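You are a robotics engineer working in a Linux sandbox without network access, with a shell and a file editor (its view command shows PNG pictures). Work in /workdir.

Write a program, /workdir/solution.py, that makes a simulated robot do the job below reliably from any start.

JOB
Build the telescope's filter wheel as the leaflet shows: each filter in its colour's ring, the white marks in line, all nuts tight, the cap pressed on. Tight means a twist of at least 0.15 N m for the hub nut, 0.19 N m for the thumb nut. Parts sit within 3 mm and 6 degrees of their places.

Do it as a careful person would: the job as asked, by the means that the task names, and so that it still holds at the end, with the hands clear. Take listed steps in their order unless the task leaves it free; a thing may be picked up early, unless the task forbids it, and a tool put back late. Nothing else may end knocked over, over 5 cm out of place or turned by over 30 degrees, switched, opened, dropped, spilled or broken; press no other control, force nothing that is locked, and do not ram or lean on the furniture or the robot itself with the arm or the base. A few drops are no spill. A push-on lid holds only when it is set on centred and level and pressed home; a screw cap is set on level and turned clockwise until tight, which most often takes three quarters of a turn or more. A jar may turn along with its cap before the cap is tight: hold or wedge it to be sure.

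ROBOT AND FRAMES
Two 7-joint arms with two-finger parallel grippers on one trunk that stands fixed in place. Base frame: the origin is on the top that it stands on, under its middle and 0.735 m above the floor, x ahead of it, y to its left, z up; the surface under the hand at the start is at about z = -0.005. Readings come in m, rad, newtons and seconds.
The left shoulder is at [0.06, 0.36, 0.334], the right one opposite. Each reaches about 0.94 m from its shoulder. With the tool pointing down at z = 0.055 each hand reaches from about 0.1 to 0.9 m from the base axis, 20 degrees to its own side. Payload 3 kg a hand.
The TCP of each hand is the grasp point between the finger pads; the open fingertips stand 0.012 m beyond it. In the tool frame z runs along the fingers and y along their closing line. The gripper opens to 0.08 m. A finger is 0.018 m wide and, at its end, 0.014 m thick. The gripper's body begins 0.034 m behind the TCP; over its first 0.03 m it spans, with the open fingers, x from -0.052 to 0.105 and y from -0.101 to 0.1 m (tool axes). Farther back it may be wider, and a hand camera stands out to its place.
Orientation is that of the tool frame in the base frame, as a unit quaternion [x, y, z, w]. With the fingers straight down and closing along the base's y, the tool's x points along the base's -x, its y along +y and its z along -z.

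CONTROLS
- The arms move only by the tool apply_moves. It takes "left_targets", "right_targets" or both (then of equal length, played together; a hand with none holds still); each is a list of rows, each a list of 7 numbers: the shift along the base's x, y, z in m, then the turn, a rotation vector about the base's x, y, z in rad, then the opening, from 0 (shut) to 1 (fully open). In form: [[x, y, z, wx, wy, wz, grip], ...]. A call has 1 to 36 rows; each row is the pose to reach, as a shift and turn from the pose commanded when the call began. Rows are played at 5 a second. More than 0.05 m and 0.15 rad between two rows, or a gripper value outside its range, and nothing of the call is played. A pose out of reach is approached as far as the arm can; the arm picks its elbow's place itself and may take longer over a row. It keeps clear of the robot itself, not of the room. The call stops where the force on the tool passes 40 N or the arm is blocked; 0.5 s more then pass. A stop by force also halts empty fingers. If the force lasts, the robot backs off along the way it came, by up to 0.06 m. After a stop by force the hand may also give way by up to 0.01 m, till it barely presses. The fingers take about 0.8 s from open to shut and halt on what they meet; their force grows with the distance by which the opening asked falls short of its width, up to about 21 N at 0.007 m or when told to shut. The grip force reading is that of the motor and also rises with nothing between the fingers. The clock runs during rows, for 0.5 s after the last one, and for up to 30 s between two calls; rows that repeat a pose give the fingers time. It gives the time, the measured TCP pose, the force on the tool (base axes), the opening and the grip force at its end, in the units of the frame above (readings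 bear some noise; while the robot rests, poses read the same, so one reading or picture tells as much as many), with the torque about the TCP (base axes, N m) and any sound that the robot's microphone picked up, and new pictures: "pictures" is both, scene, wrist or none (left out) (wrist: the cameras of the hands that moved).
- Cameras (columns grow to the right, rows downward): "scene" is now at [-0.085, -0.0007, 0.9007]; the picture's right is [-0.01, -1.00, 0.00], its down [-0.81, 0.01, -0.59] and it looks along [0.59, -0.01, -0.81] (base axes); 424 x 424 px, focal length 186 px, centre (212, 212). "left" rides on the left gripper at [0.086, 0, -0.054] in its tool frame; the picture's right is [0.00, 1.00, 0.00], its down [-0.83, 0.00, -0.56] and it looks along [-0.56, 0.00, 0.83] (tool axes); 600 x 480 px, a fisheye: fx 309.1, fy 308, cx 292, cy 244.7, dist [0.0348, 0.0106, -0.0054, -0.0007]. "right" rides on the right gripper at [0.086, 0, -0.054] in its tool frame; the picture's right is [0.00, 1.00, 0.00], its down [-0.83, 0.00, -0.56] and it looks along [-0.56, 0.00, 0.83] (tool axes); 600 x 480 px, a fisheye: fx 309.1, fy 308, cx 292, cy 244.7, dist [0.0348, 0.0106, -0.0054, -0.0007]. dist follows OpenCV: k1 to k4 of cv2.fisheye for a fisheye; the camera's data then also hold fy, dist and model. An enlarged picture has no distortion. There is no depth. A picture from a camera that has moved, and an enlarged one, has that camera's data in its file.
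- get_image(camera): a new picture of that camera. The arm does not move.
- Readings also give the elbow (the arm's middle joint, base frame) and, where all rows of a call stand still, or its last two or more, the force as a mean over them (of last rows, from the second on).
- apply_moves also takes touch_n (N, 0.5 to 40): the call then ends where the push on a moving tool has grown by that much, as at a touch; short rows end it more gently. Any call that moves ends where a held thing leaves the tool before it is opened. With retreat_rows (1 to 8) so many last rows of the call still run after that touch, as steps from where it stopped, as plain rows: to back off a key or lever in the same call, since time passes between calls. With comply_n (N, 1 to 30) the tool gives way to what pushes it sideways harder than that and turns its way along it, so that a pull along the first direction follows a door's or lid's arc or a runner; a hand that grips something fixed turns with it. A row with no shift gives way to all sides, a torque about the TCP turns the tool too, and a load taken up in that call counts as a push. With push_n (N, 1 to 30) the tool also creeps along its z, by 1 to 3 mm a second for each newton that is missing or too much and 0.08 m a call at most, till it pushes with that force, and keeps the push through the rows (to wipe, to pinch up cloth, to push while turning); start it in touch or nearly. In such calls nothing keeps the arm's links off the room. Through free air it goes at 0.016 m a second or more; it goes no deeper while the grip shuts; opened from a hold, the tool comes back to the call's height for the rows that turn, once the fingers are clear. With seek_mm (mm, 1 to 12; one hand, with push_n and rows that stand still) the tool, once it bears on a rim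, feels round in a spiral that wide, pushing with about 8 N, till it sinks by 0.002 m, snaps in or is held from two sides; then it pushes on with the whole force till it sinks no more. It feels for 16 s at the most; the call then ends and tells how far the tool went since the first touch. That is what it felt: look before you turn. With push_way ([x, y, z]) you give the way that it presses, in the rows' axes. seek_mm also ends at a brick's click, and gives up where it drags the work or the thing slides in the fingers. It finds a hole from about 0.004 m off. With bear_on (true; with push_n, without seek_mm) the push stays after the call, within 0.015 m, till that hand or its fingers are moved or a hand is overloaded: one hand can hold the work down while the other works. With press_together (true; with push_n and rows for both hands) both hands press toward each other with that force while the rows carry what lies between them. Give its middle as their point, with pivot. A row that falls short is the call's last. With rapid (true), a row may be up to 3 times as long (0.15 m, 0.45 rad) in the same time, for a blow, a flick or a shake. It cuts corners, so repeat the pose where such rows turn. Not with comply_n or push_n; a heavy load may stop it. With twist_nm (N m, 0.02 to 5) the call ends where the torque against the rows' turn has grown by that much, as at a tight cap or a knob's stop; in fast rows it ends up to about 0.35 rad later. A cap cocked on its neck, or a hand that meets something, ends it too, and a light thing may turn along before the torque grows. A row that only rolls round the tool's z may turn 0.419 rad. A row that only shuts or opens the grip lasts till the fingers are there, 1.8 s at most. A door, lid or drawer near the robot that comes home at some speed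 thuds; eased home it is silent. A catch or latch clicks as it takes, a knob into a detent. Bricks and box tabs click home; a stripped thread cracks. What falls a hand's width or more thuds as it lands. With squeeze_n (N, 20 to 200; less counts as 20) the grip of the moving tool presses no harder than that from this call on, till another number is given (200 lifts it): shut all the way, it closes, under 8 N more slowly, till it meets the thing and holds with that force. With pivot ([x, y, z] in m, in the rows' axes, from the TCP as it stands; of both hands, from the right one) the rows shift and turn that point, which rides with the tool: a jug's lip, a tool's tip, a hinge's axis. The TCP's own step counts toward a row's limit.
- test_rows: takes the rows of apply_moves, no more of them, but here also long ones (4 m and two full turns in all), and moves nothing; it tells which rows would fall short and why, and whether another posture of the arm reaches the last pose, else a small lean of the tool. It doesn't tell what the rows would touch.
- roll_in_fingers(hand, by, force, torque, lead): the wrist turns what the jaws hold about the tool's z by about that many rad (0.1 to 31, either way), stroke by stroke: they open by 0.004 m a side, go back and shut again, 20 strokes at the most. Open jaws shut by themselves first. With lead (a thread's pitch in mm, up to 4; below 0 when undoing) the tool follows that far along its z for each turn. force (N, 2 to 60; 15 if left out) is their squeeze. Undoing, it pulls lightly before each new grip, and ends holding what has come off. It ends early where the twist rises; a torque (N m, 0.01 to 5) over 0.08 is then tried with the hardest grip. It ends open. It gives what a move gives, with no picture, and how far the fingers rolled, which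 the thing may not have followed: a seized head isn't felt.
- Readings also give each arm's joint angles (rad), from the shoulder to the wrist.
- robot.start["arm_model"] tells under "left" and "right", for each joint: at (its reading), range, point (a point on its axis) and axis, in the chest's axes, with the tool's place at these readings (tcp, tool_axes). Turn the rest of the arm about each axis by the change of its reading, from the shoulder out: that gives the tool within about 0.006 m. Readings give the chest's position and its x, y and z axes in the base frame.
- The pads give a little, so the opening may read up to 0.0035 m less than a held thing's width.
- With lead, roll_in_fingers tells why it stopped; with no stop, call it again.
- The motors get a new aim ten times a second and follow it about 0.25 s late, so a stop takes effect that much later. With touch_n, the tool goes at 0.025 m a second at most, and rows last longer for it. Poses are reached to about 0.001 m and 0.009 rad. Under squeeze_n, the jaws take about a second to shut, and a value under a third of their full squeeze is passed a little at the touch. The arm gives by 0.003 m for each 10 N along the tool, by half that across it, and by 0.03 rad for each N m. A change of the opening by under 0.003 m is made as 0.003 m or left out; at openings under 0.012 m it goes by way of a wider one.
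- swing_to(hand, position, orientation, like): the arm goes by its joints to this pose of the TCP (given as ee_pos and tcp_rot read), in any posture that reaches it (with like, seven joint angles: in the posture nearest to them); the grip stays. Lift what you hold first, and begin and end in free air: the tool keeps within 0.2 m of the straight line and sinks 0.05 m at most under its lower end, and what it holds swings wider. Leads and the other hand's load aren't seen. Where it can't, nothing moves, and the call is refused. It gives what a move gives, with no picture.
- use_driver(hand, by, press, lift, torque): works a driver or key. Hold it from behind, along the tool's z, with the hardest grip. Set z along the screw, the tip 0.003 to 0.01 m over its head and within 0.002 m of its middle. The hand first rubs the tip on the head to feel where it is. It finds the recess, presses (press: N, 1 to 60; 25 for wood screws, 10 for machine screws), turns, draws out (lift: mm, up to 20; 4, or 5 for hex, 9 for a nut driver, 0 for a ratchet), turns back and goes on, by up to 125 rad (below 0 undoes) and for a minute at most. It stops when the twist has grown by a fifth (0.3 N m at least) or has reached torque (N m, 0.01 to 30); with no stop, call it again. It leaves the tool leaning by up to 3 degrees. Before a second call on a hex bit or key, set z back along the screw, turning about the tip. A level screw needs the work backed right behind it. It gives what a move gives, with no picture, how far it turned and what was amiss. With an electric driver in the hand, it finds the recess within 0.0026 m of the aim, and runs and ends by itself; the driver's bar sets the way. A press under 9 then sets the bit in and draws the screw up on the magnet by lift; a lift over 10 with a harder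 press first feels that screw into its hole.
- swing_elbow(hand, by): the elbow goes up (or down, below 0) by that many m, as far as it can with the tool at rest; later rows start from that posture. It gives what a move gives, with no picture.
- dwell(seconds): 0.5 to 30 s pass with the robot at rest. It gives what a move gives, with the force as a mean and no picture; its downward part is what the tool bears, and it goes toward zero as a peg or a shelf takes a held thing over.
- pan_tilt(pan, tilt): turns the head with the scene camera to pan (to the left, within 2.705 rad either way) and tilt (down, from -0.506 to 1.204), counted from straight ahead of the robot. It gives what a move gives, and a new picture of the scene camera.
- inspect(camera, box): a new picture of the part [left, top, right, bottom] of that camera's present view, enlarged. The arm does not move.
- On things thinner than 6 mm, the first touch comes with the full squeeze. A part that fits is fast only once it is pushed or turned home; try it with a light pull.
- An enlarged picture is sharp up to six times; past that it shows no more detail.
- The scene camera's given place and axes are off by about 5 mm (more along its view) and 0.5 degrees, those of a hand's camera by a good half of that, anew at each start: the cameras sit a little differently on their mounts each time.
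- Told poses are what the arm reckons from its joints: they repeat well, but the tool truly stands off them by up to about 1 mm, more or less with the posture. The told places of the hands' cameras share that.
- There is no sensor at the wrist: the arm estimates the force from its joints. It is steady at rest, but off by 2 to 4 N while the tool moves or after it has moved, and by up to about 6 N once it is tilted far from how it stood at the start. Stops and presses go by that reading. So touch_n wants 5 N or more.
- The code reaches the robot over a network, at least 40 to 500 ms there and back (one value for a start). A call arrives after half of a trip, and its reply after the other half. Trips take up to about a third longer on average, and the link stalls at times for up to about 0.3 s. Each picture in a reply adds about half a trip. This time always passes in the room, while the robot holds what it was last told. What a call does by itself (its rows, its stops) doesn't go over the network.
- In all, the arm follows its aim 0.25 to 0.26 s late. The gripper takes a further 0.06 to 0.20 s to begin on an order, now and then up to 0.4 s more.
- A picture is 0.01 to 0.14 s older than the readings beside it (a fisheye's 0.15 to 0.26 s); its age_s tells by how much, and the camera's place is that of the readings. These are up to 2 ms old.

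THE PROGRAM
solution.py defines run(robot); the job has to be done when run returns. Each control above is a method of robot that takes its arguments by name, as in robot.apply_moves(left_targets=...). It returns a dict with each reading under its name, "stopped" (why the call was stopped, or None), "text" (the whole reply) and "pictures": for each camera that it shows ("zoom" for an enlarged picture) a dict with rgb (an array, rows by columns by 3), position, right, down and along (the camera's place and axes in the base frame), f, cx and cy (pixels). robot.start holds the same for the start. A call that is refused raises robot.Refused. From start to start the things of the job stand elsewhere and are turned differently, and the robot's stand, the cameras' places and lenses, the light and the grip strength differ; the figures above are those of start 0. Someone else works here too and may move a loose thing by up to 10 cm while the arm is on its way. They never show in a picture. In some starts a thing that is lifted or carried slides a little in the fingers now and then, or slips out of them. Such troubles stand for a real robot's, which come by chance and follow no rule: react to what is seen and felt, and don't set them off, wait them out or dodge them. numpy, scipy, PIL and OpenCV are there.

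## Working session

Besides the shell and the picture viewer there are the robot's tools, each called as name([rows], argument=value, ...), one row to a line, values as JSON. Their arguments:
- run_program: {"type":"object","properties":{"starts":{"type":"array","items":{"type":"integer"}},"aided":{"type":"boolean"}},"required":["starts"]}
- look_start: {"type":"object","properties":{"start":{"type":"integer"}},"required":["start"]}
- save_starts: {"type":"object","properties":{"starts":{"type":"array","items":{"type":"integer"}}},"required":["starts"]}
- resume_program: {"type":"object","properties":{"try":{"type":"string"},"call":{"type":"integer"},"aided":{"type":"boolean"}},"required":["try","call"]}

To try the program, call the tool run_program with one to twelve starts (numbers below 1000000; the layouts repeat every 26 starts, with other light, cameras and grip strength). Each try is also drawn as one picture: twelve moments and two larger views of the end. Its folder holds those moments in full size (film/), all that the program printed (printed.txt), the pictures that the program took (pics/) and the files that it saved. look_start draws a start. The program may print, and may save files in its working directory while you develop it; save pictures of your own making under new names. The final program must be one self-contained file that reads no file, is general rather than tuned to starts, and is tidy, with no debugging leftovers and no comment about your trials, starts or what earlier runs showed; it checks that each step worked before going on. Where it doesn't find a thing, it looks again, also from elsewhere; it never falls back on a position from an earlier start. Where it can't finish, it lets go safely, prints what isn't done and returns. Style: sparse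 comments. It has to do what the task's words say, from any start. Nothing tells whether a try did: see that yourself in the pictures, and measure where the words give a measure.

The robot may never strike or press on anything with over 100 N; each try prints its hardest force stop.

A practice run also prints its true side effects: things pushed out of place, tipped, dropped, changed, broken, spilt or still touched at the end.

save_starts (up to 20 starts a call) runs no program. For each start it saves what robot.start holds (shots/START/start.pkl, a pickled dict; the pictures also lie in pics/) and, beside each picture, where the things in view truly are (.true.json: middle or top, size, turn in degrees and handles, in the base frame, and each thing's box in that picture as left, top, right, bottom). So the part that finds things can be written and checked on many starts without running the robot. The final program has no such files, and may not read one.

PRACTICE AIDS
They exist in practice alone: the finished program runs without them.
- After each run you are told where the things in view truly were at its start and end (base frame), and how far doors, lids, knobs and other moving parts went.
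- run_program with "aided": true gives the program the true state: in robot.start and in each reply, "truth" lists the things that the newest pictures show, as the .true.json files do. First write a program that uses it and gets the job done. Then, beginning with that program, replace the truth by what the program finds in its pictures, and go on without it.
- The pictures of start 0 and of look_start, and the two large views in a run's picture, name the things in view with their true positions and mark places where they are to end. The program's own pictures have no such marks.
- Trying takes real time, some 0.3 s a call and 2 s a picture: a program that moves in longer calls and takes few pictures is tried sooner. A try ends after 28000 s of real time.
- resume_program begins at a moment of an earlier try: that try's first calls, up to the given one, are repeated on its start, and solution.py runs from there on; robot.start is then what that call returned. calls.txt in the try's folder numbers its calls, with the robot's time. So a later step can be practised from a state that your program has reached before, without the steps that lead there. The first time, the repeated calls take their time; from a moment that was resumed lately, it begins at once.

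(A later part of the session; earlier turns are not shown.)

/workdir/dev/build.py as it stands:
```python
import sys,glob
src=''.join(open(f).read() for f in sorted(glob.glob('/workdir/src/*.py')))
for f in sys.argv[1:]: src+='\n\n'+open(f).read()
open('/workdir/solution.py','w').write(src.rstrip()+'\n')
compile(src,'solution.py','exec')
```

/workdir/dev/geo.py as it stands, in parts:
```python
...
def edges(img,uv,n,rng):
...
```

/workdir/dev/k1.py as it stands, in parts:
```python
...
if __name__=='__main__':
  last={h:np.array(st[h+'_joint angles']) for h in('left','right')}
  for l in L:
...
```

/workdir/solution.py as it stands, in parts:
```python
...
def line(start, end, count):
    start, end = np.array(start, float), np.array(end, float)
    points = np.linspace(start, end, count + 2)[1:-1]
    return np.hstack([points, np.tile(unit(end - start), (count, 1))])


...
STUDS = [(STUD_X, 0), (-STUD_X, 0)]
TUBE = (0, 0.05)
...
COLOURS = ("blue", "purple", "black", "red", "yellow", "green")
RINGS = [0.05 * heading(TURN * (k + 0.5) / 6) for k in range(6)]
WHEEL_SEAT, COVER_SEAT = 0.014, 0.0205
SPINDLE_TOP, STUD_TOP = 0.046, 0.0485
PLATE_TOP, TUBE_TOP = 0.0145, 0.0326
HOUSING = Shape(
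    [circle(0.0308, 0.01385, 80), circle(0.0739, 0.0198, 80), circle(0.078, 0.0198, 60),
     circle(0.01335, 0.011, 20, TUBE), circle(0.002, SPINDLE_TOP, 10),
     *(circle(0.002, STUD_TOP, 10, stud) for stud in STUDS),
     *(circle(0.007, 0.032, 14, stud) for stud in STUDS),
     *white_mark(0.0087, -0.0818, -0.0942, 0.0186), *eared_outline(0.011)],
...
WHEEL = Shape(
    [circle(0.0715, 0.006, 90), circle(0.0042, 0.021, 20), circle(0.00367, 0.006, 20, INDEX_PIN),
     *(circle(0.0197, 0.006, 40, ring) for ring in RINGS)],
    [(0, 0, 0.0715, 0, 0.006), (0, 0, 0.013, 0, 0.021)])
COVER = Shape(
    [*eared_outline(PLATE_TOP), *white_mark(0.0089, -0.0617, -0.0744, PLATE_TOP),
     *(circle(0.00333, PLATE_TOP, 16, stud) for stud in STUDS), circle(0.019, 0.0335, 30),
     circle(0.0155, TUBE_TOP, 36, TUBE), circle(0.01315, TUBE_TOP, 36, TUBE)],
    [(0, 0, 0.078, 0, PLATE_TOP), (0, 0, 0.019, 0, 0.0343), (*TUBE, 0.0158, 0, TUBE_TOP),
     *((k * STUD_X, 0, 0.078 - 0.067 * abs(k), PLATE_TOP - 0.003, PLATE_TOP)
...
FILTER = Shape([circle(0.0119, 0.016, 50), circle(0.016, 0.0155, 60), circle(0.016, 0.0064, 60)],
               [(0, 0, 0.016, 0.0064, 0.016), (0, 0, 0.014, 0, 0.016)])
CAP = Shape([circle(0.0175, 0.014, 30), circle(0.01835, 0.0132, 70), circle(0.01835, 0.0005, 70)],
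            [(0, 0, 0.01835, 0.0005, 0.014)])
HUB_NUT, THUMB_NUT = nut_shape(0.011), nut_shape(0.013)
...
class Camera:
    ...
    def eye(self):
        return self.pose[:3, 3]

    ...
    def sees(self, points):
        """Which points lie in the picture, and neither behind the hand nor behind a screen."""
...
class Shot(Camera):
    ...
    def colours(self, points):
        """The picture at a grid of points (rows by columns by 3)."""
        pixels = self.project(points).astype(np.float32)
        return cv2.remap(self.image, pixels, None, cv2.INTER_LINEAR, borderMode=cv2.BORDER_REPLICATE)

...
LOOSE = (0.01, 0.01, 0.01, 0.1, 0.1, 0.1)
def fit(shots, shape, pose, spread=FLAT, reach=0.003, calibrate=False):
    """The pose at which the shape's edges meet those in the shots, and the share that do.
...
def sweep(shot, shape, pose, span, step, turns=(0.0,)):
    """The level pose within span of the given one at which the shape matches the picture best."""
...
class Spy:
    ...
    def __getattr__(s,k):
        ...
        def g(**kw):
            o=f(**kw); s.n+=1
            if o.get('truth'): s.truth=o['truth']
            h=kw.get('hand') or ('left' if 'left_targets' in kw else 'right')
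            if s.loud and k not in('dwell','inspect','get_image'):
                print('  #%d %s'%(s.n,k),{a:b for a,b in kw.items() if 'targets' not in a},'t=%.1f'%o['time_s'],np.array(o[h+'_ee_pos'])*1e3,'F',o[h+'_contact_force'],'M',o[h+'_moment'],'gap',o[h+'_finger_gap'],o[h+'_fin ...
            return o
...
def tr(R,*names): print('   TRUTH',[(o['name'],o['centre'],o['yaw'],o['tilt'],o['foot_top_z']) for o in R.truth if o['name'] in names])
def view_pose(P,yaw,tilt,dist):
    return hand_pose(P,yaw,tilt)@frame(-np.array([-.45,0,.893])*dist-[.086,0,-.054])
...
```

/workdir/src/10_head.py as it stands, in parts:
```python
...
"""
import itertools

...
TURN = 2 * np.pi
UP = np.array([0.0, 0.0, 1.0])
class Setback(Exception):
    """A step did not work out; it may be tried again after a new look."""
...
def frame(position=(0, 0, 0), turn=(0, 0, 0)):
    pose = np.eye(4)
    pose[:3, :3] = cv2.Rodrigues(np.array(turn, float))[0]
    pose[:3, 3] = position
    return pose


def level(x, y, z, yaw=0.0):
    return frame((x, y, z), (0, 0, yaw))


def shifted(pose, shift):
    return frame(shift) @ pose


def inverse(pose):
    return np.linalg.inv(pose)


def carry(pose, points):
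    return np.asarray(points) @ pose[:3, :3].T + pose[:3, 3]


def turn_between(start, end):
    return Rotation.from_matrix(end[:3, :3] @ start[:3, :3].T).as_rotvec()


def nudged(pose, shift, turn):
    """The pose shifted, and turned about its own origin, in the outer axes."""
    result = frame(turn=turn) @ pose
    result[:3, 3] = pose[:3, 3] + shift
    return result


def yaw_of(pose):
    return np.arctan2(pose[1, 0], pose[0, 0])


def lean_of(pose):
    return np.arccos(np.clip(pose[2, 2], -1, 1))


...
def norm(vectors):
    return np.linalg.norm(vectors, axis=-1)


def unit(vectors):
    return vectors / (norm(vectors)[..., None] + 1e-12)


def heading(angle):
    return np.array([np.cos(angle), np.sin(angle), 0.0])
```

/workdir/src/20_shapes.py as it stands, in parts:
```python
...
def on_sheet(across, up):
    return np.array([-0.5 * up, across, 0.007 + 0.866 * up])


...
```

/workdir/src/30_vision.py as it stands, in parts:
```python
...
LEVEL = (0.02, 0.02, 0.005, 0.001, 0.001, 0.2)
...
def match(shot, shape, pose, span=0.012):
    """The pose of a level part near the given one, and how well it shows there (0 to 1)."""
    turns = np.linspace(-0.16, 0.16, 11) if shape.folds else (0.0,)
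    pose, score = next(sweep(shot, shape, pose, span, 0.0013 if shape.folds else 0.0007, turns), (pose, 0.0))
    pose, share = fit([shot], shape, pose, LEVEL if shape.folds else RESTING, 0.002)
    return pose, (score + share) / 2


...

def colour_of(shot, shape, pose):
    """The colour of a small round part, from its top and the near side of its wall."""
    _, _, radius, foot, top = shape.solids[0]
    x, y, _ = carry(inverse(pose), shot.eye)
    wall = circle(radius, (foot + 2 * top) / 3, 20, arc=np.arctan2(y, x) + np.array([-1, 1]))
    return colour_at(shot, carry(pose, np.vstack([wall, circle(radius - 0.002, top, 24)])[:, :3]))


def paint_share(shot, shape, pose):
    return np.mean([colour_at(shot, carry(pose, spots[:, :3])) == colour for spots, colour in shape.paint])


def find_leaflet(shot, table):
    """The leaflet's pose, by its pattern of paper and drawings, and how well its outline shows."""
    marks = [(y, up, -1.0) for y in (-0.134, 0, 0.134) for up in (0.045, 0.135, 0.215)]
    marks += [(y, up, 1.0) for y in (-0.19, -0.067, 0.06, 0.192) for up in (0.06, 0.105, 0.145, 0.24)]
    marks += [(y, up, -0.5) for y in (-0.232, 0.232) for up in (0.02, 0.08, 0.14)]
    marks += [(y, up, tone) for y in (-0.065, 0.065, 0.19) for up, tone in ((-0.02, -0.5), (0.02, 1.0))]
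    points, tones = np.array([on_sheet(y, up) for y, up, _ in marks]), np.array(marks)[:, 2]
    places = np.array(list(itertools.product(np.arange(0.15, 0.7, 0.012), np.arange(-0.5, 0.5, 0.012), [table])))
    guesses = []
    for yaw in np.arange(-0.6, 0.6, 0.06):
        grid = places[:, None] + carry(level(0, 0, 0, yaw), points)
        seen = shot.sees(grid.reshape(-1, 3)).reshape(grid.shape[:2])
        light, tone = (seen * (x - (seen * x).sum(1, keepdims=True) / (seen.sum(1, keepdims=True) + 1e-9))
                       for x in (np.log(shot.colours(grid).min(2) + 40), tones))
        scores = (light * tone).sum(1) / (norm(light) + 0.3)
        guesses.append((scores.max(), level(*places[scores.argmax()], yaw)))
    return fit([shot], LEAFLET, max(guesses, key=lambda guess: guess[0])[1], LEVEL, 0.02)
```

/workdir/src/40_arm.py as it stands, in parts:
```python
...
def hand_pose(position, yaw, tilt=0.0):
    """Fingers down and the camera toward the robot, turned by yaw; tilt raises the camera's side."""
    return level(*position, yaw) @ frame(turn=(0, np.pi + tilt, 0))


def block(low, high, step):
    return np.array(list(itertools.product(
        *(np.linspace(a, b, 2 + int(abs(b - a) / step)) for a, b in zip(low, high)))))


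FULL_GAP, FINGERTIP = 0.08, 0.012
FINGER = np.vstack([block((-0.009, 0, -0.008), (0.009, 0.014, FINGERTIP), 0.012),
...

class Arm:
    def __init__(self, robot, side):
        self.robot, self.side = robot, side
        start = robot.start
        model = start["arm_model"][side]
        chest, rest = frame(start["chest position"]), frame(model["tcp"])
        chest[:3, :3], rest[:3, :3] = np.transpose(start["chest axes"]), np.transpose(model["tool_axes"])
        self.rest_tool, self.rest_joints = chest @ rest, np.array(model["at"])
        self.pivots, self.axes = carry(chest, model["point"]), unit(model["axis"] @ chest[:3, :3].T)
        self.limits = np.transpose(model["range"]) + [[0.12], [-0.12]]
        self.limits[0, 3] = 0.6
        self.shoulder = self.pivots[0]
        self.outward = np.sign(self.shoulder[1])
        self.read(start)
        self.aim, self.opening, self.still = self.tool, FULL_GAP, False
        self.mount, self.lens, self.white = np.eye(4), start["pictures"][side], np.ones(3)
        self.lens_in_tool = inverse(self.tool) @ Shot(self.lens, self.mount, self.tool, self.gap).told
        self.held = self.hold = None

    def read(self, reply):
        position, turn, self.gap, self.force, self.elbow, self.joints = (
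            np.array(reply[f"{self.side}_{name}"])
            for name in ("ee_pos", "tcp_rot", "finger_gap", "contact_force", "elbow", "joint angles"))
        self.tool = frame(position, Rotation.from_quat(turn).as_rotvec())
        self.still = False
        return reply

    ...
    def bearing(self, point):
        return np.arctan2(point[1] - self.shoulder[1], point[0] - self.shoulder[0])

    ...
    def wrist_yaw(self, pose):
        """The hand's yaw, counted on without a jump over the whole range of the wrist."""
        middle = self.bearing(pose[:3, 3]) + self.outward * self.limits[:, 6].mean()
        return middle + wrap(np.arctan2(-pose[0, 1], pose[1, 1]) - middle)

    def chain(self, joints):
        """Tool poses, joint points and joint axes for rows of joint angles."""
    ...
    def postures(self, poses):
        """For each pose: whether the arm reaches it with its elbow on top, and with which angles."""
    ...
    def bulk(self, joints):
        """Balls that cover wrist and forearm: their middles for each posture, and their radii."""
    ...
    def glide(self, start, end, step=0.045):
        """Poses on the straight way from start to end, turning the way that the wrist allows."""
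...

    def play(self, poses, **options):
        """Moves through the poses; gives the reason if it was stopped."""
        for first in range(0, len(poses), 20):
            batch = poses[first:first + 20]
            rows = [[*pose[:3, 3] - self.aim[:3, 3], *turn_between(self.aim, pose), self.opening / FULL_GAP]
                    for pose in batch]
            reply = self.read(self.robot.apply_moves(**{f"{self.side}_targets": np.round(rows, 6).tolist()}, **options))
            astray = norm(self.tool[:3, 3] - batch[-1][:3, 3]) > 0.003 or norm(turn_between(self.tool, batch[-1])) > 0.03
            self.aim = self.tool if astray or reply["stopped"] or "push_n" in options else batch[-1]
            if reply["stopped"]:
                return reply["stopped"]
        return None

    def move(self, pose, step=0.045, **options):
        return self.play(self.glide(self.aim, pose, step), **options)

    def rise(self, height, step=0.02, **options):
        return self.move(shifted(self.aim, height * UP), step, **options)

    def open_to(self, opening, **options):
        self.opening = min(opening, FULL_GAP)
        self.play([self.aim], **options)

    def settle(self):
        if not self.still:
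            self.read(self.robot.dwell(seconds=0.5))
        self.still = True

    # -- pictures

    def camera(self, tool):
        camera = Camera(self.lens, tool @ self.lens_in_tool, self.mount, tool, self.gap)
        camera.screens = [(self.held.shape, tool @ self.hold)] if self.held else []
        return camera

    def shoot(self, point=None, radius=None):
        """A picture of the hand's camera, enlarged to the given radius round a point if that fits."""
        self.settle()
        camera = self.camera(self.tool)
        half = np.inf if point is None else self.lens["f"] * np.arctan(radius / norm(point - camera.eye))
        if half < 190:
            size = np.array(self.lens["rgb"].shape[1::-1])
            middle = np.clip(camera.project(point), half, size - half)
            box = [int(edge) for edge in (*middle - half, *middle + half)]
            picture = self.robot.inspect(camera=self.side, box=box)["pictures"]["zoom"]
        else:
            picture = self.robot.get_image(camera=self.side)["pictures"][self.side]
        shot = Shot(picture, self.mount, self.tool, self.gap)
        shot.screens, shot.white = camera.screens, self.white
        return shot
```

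```bash
cd /workdir && python3 - <<'EOF'
s=open('src/40_arm.py').read()
a=s.index('FULL_GAP, FINGERTIP'); b=s.index('class Arm:')
s=s[:a]+'''FULL_GAP, FINGERTIP, PAD_HALF = 0.08, 0.012, 0.009
FINGER = np.vstack([block((-PAD_HALF, 0, -0.008), (PAD_HALF, 0.014, FINGERTIP), 0.012),
                    block((-0.01, 0.028, -0.034), (0.01, 0.028, -0.018), 0.015)])
PALM = np.vstack([block((-0.02, -0.098, -0.034), (0.02, 0.098, -0.034), 0.012)[::2],
                  block((-0.025, -0.098, -0.09), (0.025, 0.098, -0.06), 0.1),
                  block((0.065, -0.012, -0.075), (0.1, 0.012, -0.04), 0.02),
                  block((-0.048, -0.03, -0.08), (-0.035, 0.03, -0.048), 0.04)])


def hand_points(opening):
    """Points on the hand in the tool's frame, and how much room each one needs."""
    finger = FINGER + (0, opening / 2, 0)
    return np.vstack([finger, finger * (1, -1, 1), PALM]), np.repeat([0, 0.008], [2 * len(FINGER), len(PALM)])


'''+s[b:]
a=s.index('    def play('); b=s.index('    def settle(')
s=s[:a]+'''    def play(self, poses, **options):
        """Moves through the poses and tells whether that was stopped.

        Rows count from the commanded pose, which is never told: aim is kept as an estimate of it.
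        """
        for first in range(0, len(poses), 20):
            batch = poses[first:first + 20]
            rows = [[*pose[:3, 3] - self.aim[:3, 3], *turn_between(self.aim, pose), self.opening / FULL_GAP]
                    for pose in batch]
            reply = self.read(self.robot.apply_moves(**{f"{self.side}_targets": np.round(rows, 6).tolist()}, **options))
            shift, turn = self.tool[:3, 3] - batch[-1][:3, 3], turn_between(batch[-1], self.tool)
            if reply["stopped"] or "push_n" in options or norm(shift) > 0.003 or norm(turn) > 0.03:
                self.aim = self.tool
            else:
                share = 0.3 if norm(rows[-1][:3]) > 0.01 else 0.0
                self.aim = nudged(batch[-1], share * shift, share * turn)
            if reply["stopped"]:
                return True
        return False

    def move(self, pose, step=0.045, **options):
        return self.play(self.glide(self.aim, pose, step), **options)

    def rise(self, height, step=0.02, **options):
        return self.move(shifted(self.aim, height * UP), step, **options)

    def feel_down(self, pose, beyond=0.004):
        """Goes to the pose and on till something is touched; gives how far above the pose that was."""
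        self.move(shifted(pose, -beyond * UP), 0.003, touch_n=7)
        return self.tool[2, 3] - pose[2, 3]

    def press(self, force, rows=8, **options):
        self.play([self.aim] * rows, push_n=force, push_way=[0, 0, -1], **options)

    def open_to(self, opening):
        self.opening = min(float(opening), FULL_GAP)
        self.play([self.aim])

    def raise_elbow(self):
        reached, joints = self.postures([self.tool])
        if reached[0] and norm(self.chain(joints)[1][0, 3] - self.elbow) > 0.06:
            self.read(self.robot.swing_elbow(hand=self.side, by=0.2))

'''+s[b:]
s=s.replace('''        self.still = False
        return reply''','''        self.heard = [line for line in reply["text"].splitlines() if line.startswith("heard")]
        self.still = False
        return reply''')
s=s.replace("        self.held = self.hold = None\n","        self.held = self.hold = None\n        self.table = -0.005\n")
open('src/40_arm.py','w').write(s)
EOF
cat > src/50_bench.py <<'EOF'
# ---------------------------------------------------------------- the bench: what is where, and room to move

class Part:
    """A part, where it was last seen, and its seat on the part that carries it.

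    entry: the height over the seat at which it can first touch; proud: at which it comes to rest.
    """

    def __init__(self, name, shape, colour=None, base=None, seat=(0, 0, 0), entry=0.0, proud=0.0):
        self.name, self.shape, self.colour = name, shape, colour
        self.base, self.seat, self.entry, self.proud = base, frame(seat), entry, proud
        self.is_nut = shape in (HUB_NUT, THUMB_NUT)
        self.pose, self.felt = None, False
        self.seated = self.done = base is None

    @property
    def goal(self):
        return self.base.pose @ self.seat


CARRY_HEIGHT = 0.068
YAWS = np.arange(24) * TURN / 24
TILTS = (0.0, 0.15, 0.3, 0.45, 0.6, 0.75, 0.85)
GRIP_PLAY, RELEASE_PLAY = 0.012, 0.005


def grip_on(shape, yaw, tilt):
    """The tool's pose in the frame of a part that it grips with the ends of its pads."""
    height = shape.tips + PAD_HALF * (np.cos(tilt) + np.sin(tilt))
    return hand_pose(height * UP, yaw, tilt) @ frame((0, 0, PAD_HALF - FINGERTIP))


class Bench:
    def __init__(self, robot):
        self.arms = [Arm(robot, side) for side in ("left", "right")]
        self.leaflet = None
        self.housing = housing = Part("housing", HOUSING)
        self.wheel = wheel = Part("wheel", WHEEL, None, housing, WHEEL_SEAT * UP, SPINDLE_TOP - WHEEL_SEAT)
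        self.cover = cover = Part("cover", COVER, None, housing, COVER_SEAT * UP, STUD_TOP - COVER_SEAT)
        self.parts = [
            housing, wheel, Part("hub nut", HUB_NUT, "yellow", wheel, HUB_TOP * UP, 0.011, 0.006),
            *(Part(f"{colour} filter", FILTER, colour, wheel, ring, 0.006) for colour, ring in zip(COLOURS, RINGS)),
            cover,
            *(Part(f"thumb nut {k + 1}", THUMB_NUT, "yellow", cover, (*stud, PLATE_TOP), 0.014, 0.006)
              for k, stud in enumerate(STUDS)),
            Part("dust cap", CAP, "yellow", cover, (*TUBE, CAP_SEAT), TUBE_TOP - CAP_SEAT, 0.002)]

    def standing(self, but=None):
        held = [arm.held for arm in self.arms]
        return [part for part in self.parts if part.pose is not None and part is not but and part not in held]

    def note(self, part, pose):
        """Takes a new pose of a part; what is built up moves as one."""
        if part.seated and part.pose is not None:
            change = pose @ inverse(part.pose)
            for other in self.standing(but=part):
                other.pose = change @ other.pose if other.seated else other.pose
        part.pose = pose

    def off_leaflet(self, points):
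        if self.leaflet is None:
            return np.ones(np.shape(points)[:-1])
        x, y, z = np.moveaxis(carry(inverse(self.leaflet), points), -1, 0)
        profile = np.max([x, 0.866 * x + 0.5 * z - 0.004, z - SHEET_CORNERS[2][2], -STAND_DEPTH - x], 0)
        return np.hypot(np.maximum(profile, 0), np.maximum(np.abs(y) - SHEET_HALF, 0))

    @staticmethod
    def off_parts(points, things):
        """How far points are from (shape, pose) pairs; height counts fivefold, being better known."""
        room = np.ones(np.shape(points)[:-1])
        for shape, pose in things:
            local = carry(inverse(pose), points)
            for x, y, radius, _, top in shape.hull:
                aside = np.hypot(local[..., 0] - x, local[..., 1] - y) - radius
                room = np.minimum(room, np.maximum(aside, 5 * (local[..., 2] - top)))
        return room

    def things(self, but=None):
        return [(part.shape, part.pose) for part in self.standing(but)]

    def strain(self, arm, tools, opening, things, load=None):
        """How awkward each pose is for the arm; endless where it is out of reach or hits something."""
        reached, joints = arm.postures(tools)
        reached &= np.array(tools)[:, 1, 3] * arm.outward > -0.25
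        local, needs = hand_points(opening)
        points = np.array([carry(tool, local) for tool in tools])
        room = np.minimum(self.off_parts(points, things), 6 * (points[..., 2] - arm.table))
        room = (np.minimum(room, self.off_leaflet(points) - 0.012) - needs).min(1)
        middles, radii = arm.bulk(joints)
        room = np.minimum(room, (self.off_leaflet(middles) - radii - 0.015).min(1) / 3)
        if load is not None:
            room = np.minimum(room, self.off_leaflet([carry(tool, load) for tool in tools]).min(1))
        cost = (np.maximum(0.01 - room, 0) / 0.004 + 2 * np.maximum(1.2 - joints[:, 3], 0)
                + 0.05 * (joints[:, 6] - arm.limits[:, 6].mean()) ** 2)
        return np.where(reached & (room > 0.002), cost, np.inf)

    def strain_now(self, arm, tools):
        load = carry(arm.hold, arm.held.shape.edges[::4, :3]) if arm.held else None
        return self.strain(arm, tools, max(arm.gap, arm.opening), self.things(), load)

    def routes(self, arm, goal):
        """Ways to a pose over all parts: low ones first, straight or turning the hand on the way."""
        hang = -(arm.aim[:3, :3] @ arm.hold[:3, 3])[2] if arm.held else 0.018
        for extra in (0, 0.04, 0.09, 0.16, 0.25):
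            start, end = (shifted(pose, max(0, arm.table + CARRY_HEIGHT + hang + extra - pose[2, 3]) * UP)
                          for pose in (arm.aim, goal))
            yield [start, end]
            halfway = (start[:3, 3] + end[:3, 3]) / 2
            for stretch in (0.72, 0.6):
                middle = np.r_[(arm.shoulder + stretch * heading(arm.bearing(halfway)))[:2], halfway[2]]
                yield [start, *(shifted(pose, middle - pose[:3, 3]) for pose in (start, end)), end]

    def go(self, arm, goal):
        for route in self.routes(arm, goal):
            across = [pose for leg in zip(route, route[1:]) for pose in arm.glide(*leg, 0.04)]
            if np.isfinite(self.strain_now(arm, across)).all():
                if arm.play(arm.glide(arm.aim, route[0], 0.03) + across + arm.glide(route[-1], goal, 0.03)):
                    raise Setback("the arm was stopped on its way")
                arm.raise_elbow()
                return
        raise Setback("there is no clear way")

    def park(self, arm):
        pose = hand_pose((0.52, 0.47 * arm.outward, 0.33), 0, 0.35)
        if norm(arm.aim[:3, 3] - pose[:3, 3]) > 0.02:
            self.go(arm, pose)

    def travel(self, arm, goal):
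        for other in self.arms:
            if other is not arm:
                self.park(other)
        self.go(arm, goal)

    def grip_costs(self, arm, part, pose, tilt, play):
        tools = [pose @ grip_on(part.shape, yaw, tilt) for yaw in YAWS]
        return self.strain(arm, tools, part.shape.width + play, self.things(but=part) + [(part.shape, pose)])

    def plan_carry(self, part, start, end, tilts, arms=None):
        """The arm and the least tilted grip that take a part from one pose to another, or None."""
        for tilt in tilts:
            plans = []
            for arm in arms or self.arms:
                taking = self.grip_costs(arm, part, start, tilt, GRIP_PLAY)
                if np.isfinite(taking).any():
                    leaving = self.grip_costs(arm, part, end, tilt, RELEASE_PLAY)
                    costs = taking + 2 * (leaving if part.shape.folds else leaving.min())
                    plans += [(cost, arm, grip_on(part.shape, yaw, tilt))
                              for cost, yaw in zip(costs, YAWS) if np.isfinite(cost)]
            if plans:
                return min(plans, key=lambda plan: plan[0])[1:]
        return None

    def free_spots(self, part, near, table):
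        """Poses on the table with room all round for a part, the nearest first."""
        spots = np.array(list(itertools.product(np.arange(0.3, 0.82, 0.02), np.arange(-0.46, 0.48, 0.02), [table])))
        room = np.minimum(self.off_parts(spots, self.things(but=part)), self.off_leaflet(spots) - 0.03)
        spots = spots[room > part.shape.radius + (0.012 if part.shape.folds else 0.025)]
        return [level(*spot, yaw_of(near)) for spot in spots[np.argsort(norm(spots - near[:3, 3]))]]


EOF
cat > src/60_finder.py <<'EOF'
# ---------------------------------------------------------------- finding the parts

SEEN = 0.52


def middle_of(shape, pose):
    return carry(pose, 0.01 * UP), 1.15 * shape.radius + 0.018


class Finder:
    def __init__(self, bench):
        self.bench = bench

    def view_pose(self, arm, point, yaw, tilt, distance):
        return hand_pose(point, yaw, tilt) @ frame(distance * np.array([0.45, 0, -0.893]) - arm.lens_in_tool[:3, 3])

    def screened(self, shot, part):
        shot = copy.copy(shot)
        shot.screens = shot.screens + [(other.shape, other.pose) for other in self.bench.standing(but=part)
                                       if part.seated and other.seated and other.pose[2, 3] > part.pose[2, 3] - 0.003
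                                       and other is not part.base]
        return shot

    def survey(self):
        for arm in self.bench.arms:
            arm.opening = 0.0
            arm.rise(0.33 - arm.aim[2, 3])
        for arm in self.bench.arms:
            self.look_at_leaflet(arm)
        if self.bench.leaflet is None:
            raise Setback("the leaflet's stand is not to be found")
        self.search([part for part in self.bench.parts if part.shape.folds])

    def look_at_leaflet(self, arm):
        """Finds the stand, which is in the arms' way, and takes its paper as the camera's white."""
        for x, y in ((0.57, 0.15), (0.52, 0.02), (0.57, 0.32)):
            self.bench.travel(arm, hand_pose((x, y * arm.outward, 0.34), 0, 0.85))
            shot = arm.shoot()
            pose, share = find_leaflet(shot, arm.table)
            if share > 0.7:
                paper = carry(pose, [on_sheet(across, up) for across in (-0.19, -0.075, 0.055, 0.192)
                                     for up in (0.06, 0.105, 0.145, 0.24)])
                arm.white = np.median(shot.colours(paper[None, shot.sees(paper)])[0], 0)
                self.bench.leaflet = pose
                return

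    def calibration_views(self, arm, part):
        point = part.pose[:3, 3]
        views = [self.view_pose(arm, point, arm.bearing(point) - arm.outward * yaw, tilt, 0.19) for yaw, tilt in
                 ((-1.5, 0), (-1.5, 0.6), (0, 0.6), (0, -0.2), (1.5, 0), (1.5, 0.6), (3, 0.6), (3, -0.1))]
        return [view for view, cost in zip(views, self.bench.strain_now(arm, views)) if np.isfinite(cost)]

    def calibrate(self, arm):
        """Measures how the camera sits on the hand, and the table's height, on a part seen from all sides."""
        part = max((part for part in self.bench.parts if part.shape.folds),
                   key=lambda part: len(self.calibration_views(arm, part)) - arm.stretch(part.pose[:3, 3]))
        shots, places = [], []
        for view in self.calibration_views(arm, part):
            self.bench.travel(arm, view)
            shots.append(arm.shoot(*middle_of(part.shape, part.pose)))
            pose, quality = match(shots[-1], part.shape, part.pose, 0.025)
            if quality < 0.45:
                self.lose(part)
            places.append(pose[:3, 3])
        slopes = np.vstack([np.hstack([np.eye(3), -shot.pose[:3, :3]]) for shot in shots])
        rough = np.linalg.lstsq(slopes, np.concatenate(places), rcond=None)[0]
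        for shot in shots:
            shot.mount = arm.mount @ frame(rough[3:])
        pose, share = fit(shots, part.shape, level(*rough[:3], yaw_of(pose)), LEVEL, 0.003, calibrate=True)
        if share < 0.65 or len(shots) < 4:
            self.lose(part)
        arm.mount, arm.table, part.pose = shots[0].mount, pose[2, 3], pose

    def lose(self, part):
        self.forget(part)
        raise Setback(f"the {part.name} is not where it was")

    def forget(self, part):
        part.last_seen, part.pose, part.felt = part.pose[:3, 3], None, False

    def viewpoints(self, parts):
        for part in parts:
            if part.pose is None and part.last_seen is not None:
                arm = min(self.bench.arms, key=lambda arm: arm.stretch(part.last_seen))
                point = np.r_[part.last_seen[:2], arm.table]
                for tilt in (0.45, 0.1):
                    yield arm, self.view_pose(arm, point, arm.bearing(point), tilt, 0.33)
        for stations in ([(0.57, 0.15, 0.33, 0.6), (0.7, 0.17, 0.27, 0.2)],
                         [(0.68, 0.38, 0.28, 0.25), (0.45, 0.38, 0.33, 0.55)],
                         [(0.55, 0.0, 0.33, 0.7), (0.72, 0.02, 0.25, 0.0), (0.78, 0.25, 0.22, 0.0)]):
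            for arm in sorted(self.bench.arms, key=lambda arm: abs(arm.aim[1, 3])):
                for x, y, z, tilt in stations:
                    yield arm, hand_pose((x, y * arm.outward, z), 0, tilt)

    def search(self, parts):
        """Looks from one place after another till all these parts are found."""
        for arm, view in self.viewpoints(parts):
            if all(part.pose is not None for part in parts):
                return
            if np.isfinite(self.bench.strain_now(arm, [view])[0]):
                arm.opening = 0.0
                self.bench.travel(arm, view)
                shot = arm.shoot()
                self.review(arm, shot)
                self.discover_large(arm, shot)
                self.discover_small(arm, shot, [part for part in parts if not part.shape.folds])

    def candidates(self, arm, shot, shape, step, turns=(0.0,)):
        """Likely places of a shape in a wide picture that no known thing accounts for."""
        along = shot.pose[:3, 2]
        centre = shot.eye + along * (arm.table - shot.eye[2]) / along[2]
        for pose, score in itertools.islice(sweep(shot, shape, frame(centre), 0.3, step, turns), 40):
            ray = np.linspace(pose[:3, 3], shot.eye, 60)
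            if (score > 0.3 and shot.sees(carry(pose, shape.edges[:, :3])).mean() > 0.7
                    and self.bench.off_leaflet(ray).min() > 0.002
                    and self.bench.off_parts(ray[0], self.bench.things()) > shape.radius / 2):
                yield pose, score

    def discover_large(self, arm, shot):
        for part in self.bench.parts:
            shape = part.shape
            if part.pose is None and shape.folds:
                turns = np.arange(0, TURN / shape.folds, 0.087)
                for rough, _ in itertools.islice(self.candidates(arm, shot, shape, 0.003, turns), 2):
                    close = arm.shoot(*middle_of(shape, rough))
                    ways = [match(close, shape, rough @ level(0, 0, 0, k * TURN / shape.folds))
                            for k in range(shape.folds)]
                    pose, quality = max(ways, key=lambda way: way[1] + paint_share(close, shape, way[0]))
                    if quality > SEEN and paint_share(close, shape, pose) > 0.6:
                        part.pose = pose
                        break

    def discover_small(self, arm, shot, parts):
        shapes = {THUMB_NUT if part.is_nut else part.shape for part in parts if part.pose is None}
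        places = [place for shape in shapes for place in self.candidates(arm, shot, shape, 0.0015)]
        tried = []
        for rough, _ in sorted(places, key=lambda place: -place[1]):
            missing = [part for part in parts if part.pose is None]
            if missing and all(norm(rough[:3, 3] - place) > 0.02 for place in tried):
                tried.append(rough[:3, 3])
                close = arm.shoot(*middle_of(CAP, rough))
                pose, quality, shape = max(((*match(close, shape, rough), shape) for shape in (FILTER, CAP, THUMB_NUT)),
                                           key=lambda guess: guess[1])
                colour = colour_of(close, shape, pose)
                for part in missing:
                    if quality > SEEN and part.colour == colour and shape is (THUMB_NUT if part.is_nut else part.shape):
                        part.pose = pose
                        break

    def review(self, arm, shot):
        """Forgets the loose parts that should show in a wide picture and are gone."""
        for part in self.bench.standing():
            ray = np.linspace(carry(part.pose, 0.008 * UP), shot.eye, 100)
            if (not part.seated and unit(ray[-1] - ray[0])[2] > 0.55
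                    and shot.sees(carry(part.pose, part.shape.edges[:, :3])).mean() > 0.9
                    and min(self.bench.off_leaflet(ray).min(),
                            self.bench.off_parts(ray, self.bench.things(but=part)).min()) > 0.015
                    and match(shot, part.shape, part.pose)[1] < SEEN
                    and match(arm.shoot(*middle_of(part.shape, part.pose)), part.shape, part.pose)[1] < 0.48):
                self.forget(part)

    def measure(self, arm, part):
        """Looks closely at a part from where the hand is and notes its pose."""
        guess = part.pose if part.seated else level(*part.pose[:2, 3], arm.table, yaw_of(part.pose))
        shot = arm.shoot(*middle_of(part.shape, guess))
        pose, quality = match(self.screened(shot, part), part.shape, guess)
        if quality < SEEN:
            self.lose(part)
        self.bench.note(part, pose)
        return shot


EOF
sed -i 's/        self.pose, self.felt = None, False/        self.pose, self.last_seen, self.felt = None, None, False/' src/50_bench.py
sed -i 's/^import itertools/import copy\nimport itertools/' src/10_head.py
cat > src/70_job.py <<'EOF'
# ---------------------------------------------------------------- the job

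HELD = (0.003, 0.003, 0.0003, 0.05, 0.05, 0.05)
TIGHT_NM, THREAD_RAD = 0.32, 6 * TURN


class Job:
    def __init__(self, robot):
        self.robot = robot
        self.bench = Bench(robot)
        self.finder = Finder(self.bench)

    # -- taking and leaving

    def approach(self, arm, part, grip):
        """Goes over a part and makes sure that it and its neighbours are still there."""
        before = part.pose
        self.bench.travel(arm, shifted(before @ grip, (0.1 if part.shape.folds else 0.075) * UP))
        arm.open_to(part.shape.width + GRIP_PLAY)
        shot = self.finder.measure(arm, part)
        known = len(self.bench.standing())
        self.finder.review(arm, shot if part.shape.folds else arm.shoot())
        if norm(part.pose[:2, 3] - before[:2, 3]) > 0.005 or len(self.bench.standing()) < known:
            raise Setback("something has been moved")

    def take(self, arm, part, grip):
        self.approach(arm, part, grip)
        tool = part.pose @ grip
        arm.move(shifted(tool, 0.03 * UP), 0.015)
        if arm.move(tool, 0.005, touch_n=9) and arm.tool[2, 3] > tool[2, 3] + 0.003:
            raise Setback("the fingers met something")
        arm.open_to(0)
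        arm.held, arm.hold = part, inverse(arm.tool) @ part.pose
        arm.hold[1, 3] = 0
        arm.rise(0.012, 0.006)
        self.check_hold(arm)

    def check_grip(self, arm):
        part = arm.held
        if arm.gap < part.shape.width / 2:
            part.pose, arm.held = arm.tool @ arm.hold, None
            self.finder.forget(part)
            raise Setback(f"the {part.name} is not in the fingers")

    def check_hold(self, arm):
        """Measures how the held part sits in the fingers; tells whether it has slid."""
        self.check_grip(arm)
        shape = arm.held.shape
        shot = arm.shoot(*middle_of(shape, arm.tool @ arm.hold))
        shot.screens = []
        expected = arm.tool @ arm.hold
        pose, share = fit([shot], shape, expected, LOOSE if shape.folds else HELD, 0.002)
        if share < 0.8:
            x, y, z = arm.tool[:3, :3].T
            slides = [(k * shift, k * turn) for k in (-2, -1, 1, 2)
                      for shift, turn in ((0.003 * x, 0 * x), (0.003 * z, 0 * x), (0 * x, 0.1 * y), (0 * x, 0.07 * UP))]
            pose, share = max([(pose, share + 0.05)] + [fit([shot], shape, nudged(expected, *slide), LOOSE, 0.005)
                                                        for slide in slides], key=lambda result: result[1])
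        if share < 0.55:
            raise Setback(f"the {arm.held.name} sits badly in the fingers")
        arm.hold = inverse(arm.tool) @ pose
        return norm(pose[:3, 3] - expected[:3, 3]) > 0.001 or norm(turn_between(expected, pose)) > 0.03

    def best_placing(self, arm, goal):
        """The goal, turned if the held part is round so that the arm brings it there most easily."""
        goals = [goal @ level(0, 0, 0, yaw) for yaw in (YAWS if not arm.held.shape.folds else [0])]
        costs = self.bench.strain(arm, [pose @ inverse(arm.hold) for pose in goals], arm.gap + RELEASE_PLAY,
                                  self.bench.things())
        return goals[costs.argmin()] if np.isfinite(costs).any() else None

    def let_go(self, arm):
        arm.open_to(arm.gap + RELEASE_PLAY + 0.001)
        arm.held = None
        arm.rise(0.06, 0.012)

    def set_down(self, arm, spots):
        part = arm.held
        spot = next((pose for pose in (self.best_placing(arm, shifted(spot, 0.002 * UP)) for spot in spots)
                     if pose is not None), None)
        if spot is None:
            raise Setback(f"there is no room to set the {part.name} down")
        self.bench.travel(arm, shifted(spot, CARRY_HEIGHT * UP) @ inverse(arm.hold))
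        arm.move(shifted(spot, 0.008 * UP) @ inverse(arm.hold), 0.005, touch_n=9)
        with contextlib.suppress(Setback):
            self.check_hold(arm)
        if arm.held:
            arm.feel_down(spot @ inverse(arm.hold), 0.006)
            part.pose = level(*spot[:2, 3], arm.table, yaw_of(spot))
            self.let_go(arm)

    def bring_within_reach(self, part, tilts):
        """The arm and grip that take the part to its seat; it is first moved on the table if need be."""
        bench = self.bench
        for _ in range(3):
            goal = shifted(part.goal, part.proud * UP)
            plan = bench.plan_carry(part, part.pose, goal, tilts)
            if plan:
                return plan
            fitters = [arm for arm in bench.arms if bench.plan_carry(part, goal, goal, tilts, [arm])] or bench.arms
            fetch = bench.plan_carry(part, part.pose, part.pose, TILTS)
            if not fetch:
                break
            arm, grip = fetch
            spots = [spot for spot in bench.free_spots(part, part.pose, arm.table)
                     if arm.stretch(spot[:3, 3]) < 0.78 and min(other.stretch(spot[:3, 3]) for other in fitters) < 0.76]
            self.take(arm, part, grip)
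            self.set_down(arm, (spot for spot in spots if bench.plan_carry(part, spot, goal, tilts)))
        raise Setback(f"the {part.name} is out of reach")

    def pick_out_hub_nut(self, part):
        """The nuts differ only in height, which is felt with the fingertips."""
        while not part.felt:
            others = [nut for nut in self.bench.standing(but=part) if nut.is_nut and not nut.felt]
            nearest = min([part, *others], key=lambda nut: min(arm.stretch(nut.pose[:3, 3]) for arm in self.bench.arms))
            part.pose, nearest.pose = nearest.pose, part.pose
            arm, grip = self.bring_within_reach(part, TILTS[:1])
            self.approach(arm, part, grip)
            on_table = shifted(part.pose @ grip, -part.shape.tips * UP)
            touches = []
            for opening, height in ((part.shape.width + GRIP_PLAY, 0.0), (0.0, 0.011)):
                arm.open_to(opening)
                arm.move(shifted(on_table, 0.02 * UP), 0.015)
                arm.move(shifted(on_table, (height - 0.004) * UP), 0.0015, touch_n=8)
                touches.append(arm.tool[2, 3])
                arm.move(shifted(on_table, 0.022 * UP), 0.01)
            height = touches[1] - touches[0]
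            if not 0.0095 < height < 0.0145:
                raise Setback("the nut's height could not be felt")
            if height < 0.012:
                part.felt = True
            elif others:
                part.pose, others[0].pose, others[0].felt = others[0].pose, part.pose, True
            else:
                for nut in self.bench.parts:
                    nut.felt = False
                raise Setback("no nut is as low as the hub nut")

    # -- fitting

    def look_at_base(self, arm, part, hover):
        """Measures the part that carries the held one, from where enough of it shows."""
        base = part.base
        views = [hover] + [shifted(hover, 0.09 * heading(yaw) + 0.02 * UP) for yaw in YAWS[::2] if part.shape.folds]
        showing = [self.finder.screened(arm.camera(view), base).sees(carry(base.pose, base.shape.edges[:, :3])).mean()
                   for view in views]
        self.bench.travel(arm, views[np.argmax(showing * np.isfinite(self.bench.strain_now(arm, views)))])
        self.check_grip(arm)
        self.finder.measure(arm, base)

    def insert(self, arm, part):
        goal = self.best_placing(arm, shifted(part.goal, part.proud * UP))
        if goal is None:
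            raise Setback(f"the {part.name} can't be fitted as it is held")
        rest = inverse(part.goal) @ goal

        def tool_at(height):
            return shifted(part.goal @ rest, height * UP) @ inverse(arm.hold)

        high = arm.table + CARRY_HEIGHT - goal[2, 3]
        self.look_at_base(arm, part, tool_at(high))
        for height in (high, part.entry - part.proud + 0.005):
            self.check_hold(arm)
            arm.move(tool_at(height), 0.012)
        while self.check_hold(arm):
            arm.move(tool_at(height), 0.003)
        if part.is_nut and (norm(arm.hold[:2, 3]) > 0.002 or lean_of(arm.hold) < np.pi - 0.05):
            raise Setback(f"the {part.name} has slid in the fingers")
        arm.move(tool_at(height - 0.002), 0.003)
        target = tool_at(0)
        arm.feel_down(target)
        for options in ({}, {"seek_mm": 3}):
            if arm.tool[2, 3] > target[2, 3] + 0.0018:
                arm.press(11, **options)
        if arm.tool[2, 3] > target[2, 3] + 0.0018:
            raise Setback(f"the {part.name} does not go into its seat")
        part.pose, part.seated = part.goal, True

    def screw_down(self, arm, part):
        """Turns a nut on stroke by stroke, bearing down so that the housing can't turn along."""
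        axis = arm.tool[:3, 3].copy()
        yaws = arm.bearing(axis) + arm.outward * arm.limits[:, 6].mean() + 0.14 * np.arange(18, -19, -1)
        clear = np.isfinite(self.bench.strain(arm, [hand_pose(axis - part.proud * UP, yaw) for yaw in yaws],
                                              part.shape.width + 0.008, self.bench.things(but=part)))
        runs = np.split(yaws[clear], np.flatnonzero(np.diff(yaws[clear]) < -0.2) + 1)
        stroke = max(runs, key=len)
        stroke = stroke[max(0, len(stroke) - 21) // 2:][:21]
        if len(stroke) < 4:
            raise Setback(f"there is no room to turn the {part.name}")
        arm.held = None
        turned, firm = 0.0, 0
        while firm < 3 and turned < THREAD_RAD + 1.5 * TURN:
            place = axis - part.proud * min(turned / THREAD_RAD, 1) * UP
            arm.open_to(part.shape.width + 0.007)
            arm.move(hand_pose(place, stroke[0]))
            arm.open_to(0)
            before = arm.wrist_yaw(arm.tool)
            stopped = arm.play([hand_pose(place, yaw) for yaw in stroke[1:]], push_n=10, twist_nm=TIGHT_NM)
            gain = before - arm.wrist_yaw(arm.tool)
            turned += gain
            firm = firm + 1 if stopped and gain < 0.4 else int(stopped)
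        if firm < 3:
            raise Setback(f"the {part.name} does not get tight")

    def press_home(self, arm):
        arm.press(30, rows=14)

    def check_seat(self, arm, part):
        """Looks whether a part sits where it belongs on the part that carries it."""
        if part.shape.folds:
            arm.rise(0.04)
        shot = self.finder.measure(arm, part.base)
        if not part.shape.folds:
            shot = arm.shoot(*middle_of(part.shape, part.goal))
        pose, quality = match(self.finder.screened(shot, part), part.shape, part.goal)
        error = inverse(part.goal) @ pose
        if quality < SEEN or norm(error[:3, 3]) > 0.002 or abs(yaw_of(error)) > 0.08:
            part.seated = False
            self.finder.forget(part)
            raise Setback(f"the {part.name} is not in its seat")
        part.pose = pose

    def fit_part(self, part):
        if part.shape is HUB_NUT:
            self.pick_out_hub_nut(part)
        arm, grip = self.bring_within_reach(part, TILTS[:1] if part.is_nut else TILTS[:3])
        self.take(arm, part, grip)
        self.insert(arm, part)
        if part.is_nut:
            self.screw_down(arm, part)
        elif part.shape is CAP:
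            self.press_home(arm)
        self.let_go(arm)
        self.check_seat(arm, part)
        part.done = True

    # -- the whole

    def clear_hands(self):
        for arm in self.bench.arms:
            if arm.held:
                with contextlib.suppress(Setback):
                    self.check_grip(arm)
            if arm.held:
                self.set_down(arm, self.bench.free_spots(arm.held, arm.tool @ arm.hold, arm.table))
            elif arm.aim[2, 3] < arm.table + CARRY_HEIGHT:
                self.let_go(arm)

    def persist(self, step, subject, needed):
        for _ in range(8):
            try:
                self.clear_hands()
                self.finder.search(needed)
                for part in needed:
                    if part.pose is None:
                        raise Setback(f"the {part.name} is not to be found")
                return step(subject)
            except Setback as setback:
                print(f"Trying again: {setback}.")
        raise Setback("it failed too often")

    def build(self):
        bench = self.bench
        self.finder.survey()
        for arm in bench.arms:
            self.persist(self.finder.calibrate, arm, [bench.housing, bench.wheel, bench.cover])
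        for part in bench.parts[1:]:
            self.persist(self.fit_part, part, bench.parts)

    def finish(self):
        with contextlib.suppress(Setback):
            self.clear_hands()
        for arm in self.bench.arms:
            with contextlib.suppress(Setback):
                self.bench.park(arm)


def run(robot):
    job = Job(robot)
    try:
        job.build()
    except (Setback, robot.Refused) as reason:
        print(f"Giving up: {reason}.")
    job.finish()
    left_over = [part.name for part in job.bench.parts if not part.done]
    print(f"Not done: {', '.join(left_over)}." if left_over else "The filter wheel is built.")
EOF
cat > dev/dbg.py <<'EOF'
import sys,time,pickle,traceback
np.set_printoptions(suppress=True,linewidth=250,precision=2)
_LOG=open('log.txt','w'); _S={'n':0,'t':0,'pic':0,'d':0,'truth':[]}; _SHOTS=[]
def show(p): return '[%.1f %.1f %.1f y%.1f l%.1f]'%(*(p[:3,3]*1e3),np.degrees(yaw_of(p)),np.degrees(lean_of(p)))
def _f(x):
    if isinstance(x,np.ndarray) and x.shape==(4,4): return show(x)
    if isinstance(x,Part): return x.name
    if isinstance(x,Arm): return x.side
    if isinstance(x,Shot): return 'pic%d'%x.number
    if isinstance(x,Shape): return ([k for k,v in globals().items() if v is x]+['shape'])[0]
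    if isinstance(x,(float,np.floating)): return '%.4g'%x
    if isinstance(x,(tuple,list)): return '('+' '.join(map(_f,x))+')' if len(x)<5 else '(..)'
    return str(x)[:30]
def log(*a): print('%4d %6.1f '%(_S['n'],_S['t'])+' '*_S['d'],*a,file=_LOG,flush=True)
class Spy:
    def __init__(s,r): s.r=r; s.start=r.start; s.Refused=r.Refused
    def __getattr__(s,k):
        f=getattr(s.r,k)
        def g(**kw):
            o=f(**kw); _S['n']+=1; _S['t']=o.get('time_s') or _S['t']
            if o.get('truth'): _S['truth']=o['truth']
            h=kw.get('hand') or ('left' if 'left_targets' in kw else 'right')
            x=[l[:90] for l in o['text'].split('\n') if not l.startswith(('left_','right_','chest','head','time_s','left joints','right joints','stopped','picture'))]
            if k not in('dwell','inspect','get_image','test_rows'):
                log('#',h[0],k.replace('apply_moves',''),*['%s=%s'%(a,b) for a,b in kw.items() if 'targets' not in a and a not in('hand','push_way')],np.array(o[h+'_ee_pos'])*1e3,'q7 %.2f'%o[h+'_joint angles'][6],'F',*o[h+'_contact_force'],'Mz',o[h+'_moment'][2],'gap %.1f'%(o[h+'_finger_gap']*1e3),('STOP '+o['stopped'].split(':')[-1][:50]) if o['stopped'] else '',*x)
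            elif any('heard' in l for l in x): log('#',k,*x)
            return o
        return g
def _wrap(owner,name,enter=True):
    f=owner[name] if isinstance(owner,dict) else getattr(owner,name,None)
    if f is None: return
    def g(*a,**k):
        args=' '.join(_f(x) for x in (a if isinstance(owner,dict) else a[1:]))
        if enter: log('>',name,args)
        _S['d']+=1
        try: r=f(*a,**k)
        finally: _S['d']-=1
        if r is not None and not(name=='fit' and sys._getframe(1).f_code.co_name in('match','<listcomp>','<genexpr>')): log('<',name,'' if enter else args,'=',_f(r))
        return r
    if isinstance(owner,dict): owner[name]=g
    else: setattr(owner,name,g)
for _n in('match','fit','colour_of','find_leaflet'): _wrap(globals(),_n,False)
for _c,_skip in((Job,('check_grip','best_placing','persist','build','clear_hands')),(Finder,('view_pose','screened','viewpoints','candidates','calibration_views'))):
    for _n in list(vars(_c)):
        if not _n.startswith('_') and _n not in _skip and callable(vars(_c)[_n]) and not isinstance(vars(_c)[_n],staticmethod): _wrap(_c,_n)
_wrap(Arm,'feel_down',False)
_shoot=Arm.shoot
def _sh(self,*a,**k):
    s=_shoot(self,*a,**k); s.number=len(_SHOTS)
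    _SHOTS.append(dict(side=self.side,lens={k:v for k,v in s.lens.items() if k!='rgb'},tool=s.tool,mount=s.mount,gap=s.gap,white=s.white,truth=_S['truth'],call=_S['n'],hold=self.hold if self.held else None,table=self.table)); return s
Arm.shoot=_sh
def _init(self,*a): Exception.__init__(self,*a); log('!! SETBACK',*a)
Setback.__init__=_init
_run=run
def run(robot):
    t=time.time()
    try: _run(Spy(robot))
    finally: pickle.dump(_SHOTS,open('shots.pkl','wb')); print('real %.0f s, cpu %.0f, %d pictures'%(time.time()-t,time.process_time(),len(_SHOTS)))
EOF
python3 dev/build.py dev/dbg.py; python3 --version; python3 -m pyflakes solution.py 2>&1 | head
```

```text
Python 3.13.15
python3.13: No module named pyflakes
```

run_program(starts=[6], aided=true)

```text
start 6: the program crashed; ended at 1168 s after 814 calls; force stops 0; side effects: none; picture: runs/012_start6/film.png
truly, at the start (base frame, m): wheel housing middle [0.597, 0.062, 0.018], turned 90.0 degrees; filter wheel middle [0.623, -0.311, 0.004], turned -136.0 degrees; filter cell middle [0.635, -0.092, 0.002], turned -41.0 degrees; filter cell middle [0.76, 0.196, 0.002], turned 3.0 degrees; filter cell middle [0.481, -0.311, 0.002], turned 52.0 degrees; filter cell middle [0.766, -0.071, 0.002], turned -112.0 degrees; filter cell middle [0.734, 0.073, 0.002], turned -159.0 degrees; filter cell middle [0.464, 0.212, 0.002], turned 115.0 degrees; wheel cover middle [0.597, 0.416, 0.011], turned 135.0 degrees; hub nut middle [0.581, 0.207, -0.001], turned -89.0 degrees; thumb nut middle [0.767, -0.13, 0.0], turned -16.0 degrees; thumb nut middle [0.822, 0.124, 0.0], turned -5.0 degrees; dust cap middle [0.458, -0.002, 0.001], turned 180.0 degrees
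truly, at the end (base frame, m): wheel housing middle [0.594, 0.061, 0.018], turned 95.0 degrees; filter wheel middle [0.583, 0.06, 0.018], turned 95.0 degrees; filter cell middle [0.533, 0.056, 0.016], turned -67.0 degrees; wheel cover middle [0.584, 0.059, 0.031], turned 95.0 degrees; thumb nut middle [0.767, -0.13, 0.0], turned -16.0 degrees; thumb nut middle [0.822, 0.124, 0.0], turned -5.0 degrees; dust cap middle [0.458, -0.002, 0.001], turned 180.0 degrees
Trying again: the housing is not where it was.
Trying again: the housing is not to be found.
Trying again: the housing is not to be found.
Trying again: the housing is not to be found.
Trying again: the housing is not to be found.
Trying again: the housing is not to be found.
Trying again: the housing is not to be found.
Trying again: the housing is not to be found.
Giving up: it failed too often.
real 1113 s, cpu 49, 230 pictures
Traceback (most recent call last):
  File "solution.py", line 1303, in run
    try: _run(Spy(robot))
         ~~~~^^^^^^^^^^^^
  File "solution.py", line 1242, in run
    job.finish()
    ~~~~~~~~~~^^
  File "solution.py", line 1282, in g
    try: r=f(*a,**k)
           ~^^^^^^^^
  File "solution.py", line 1229, in finish
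    with contextlib.suppress(Setback):
         ^^^^^^^^^^
NameError: name 'contextlib' is not defined. Did you forget to import 'contextlib'?
```

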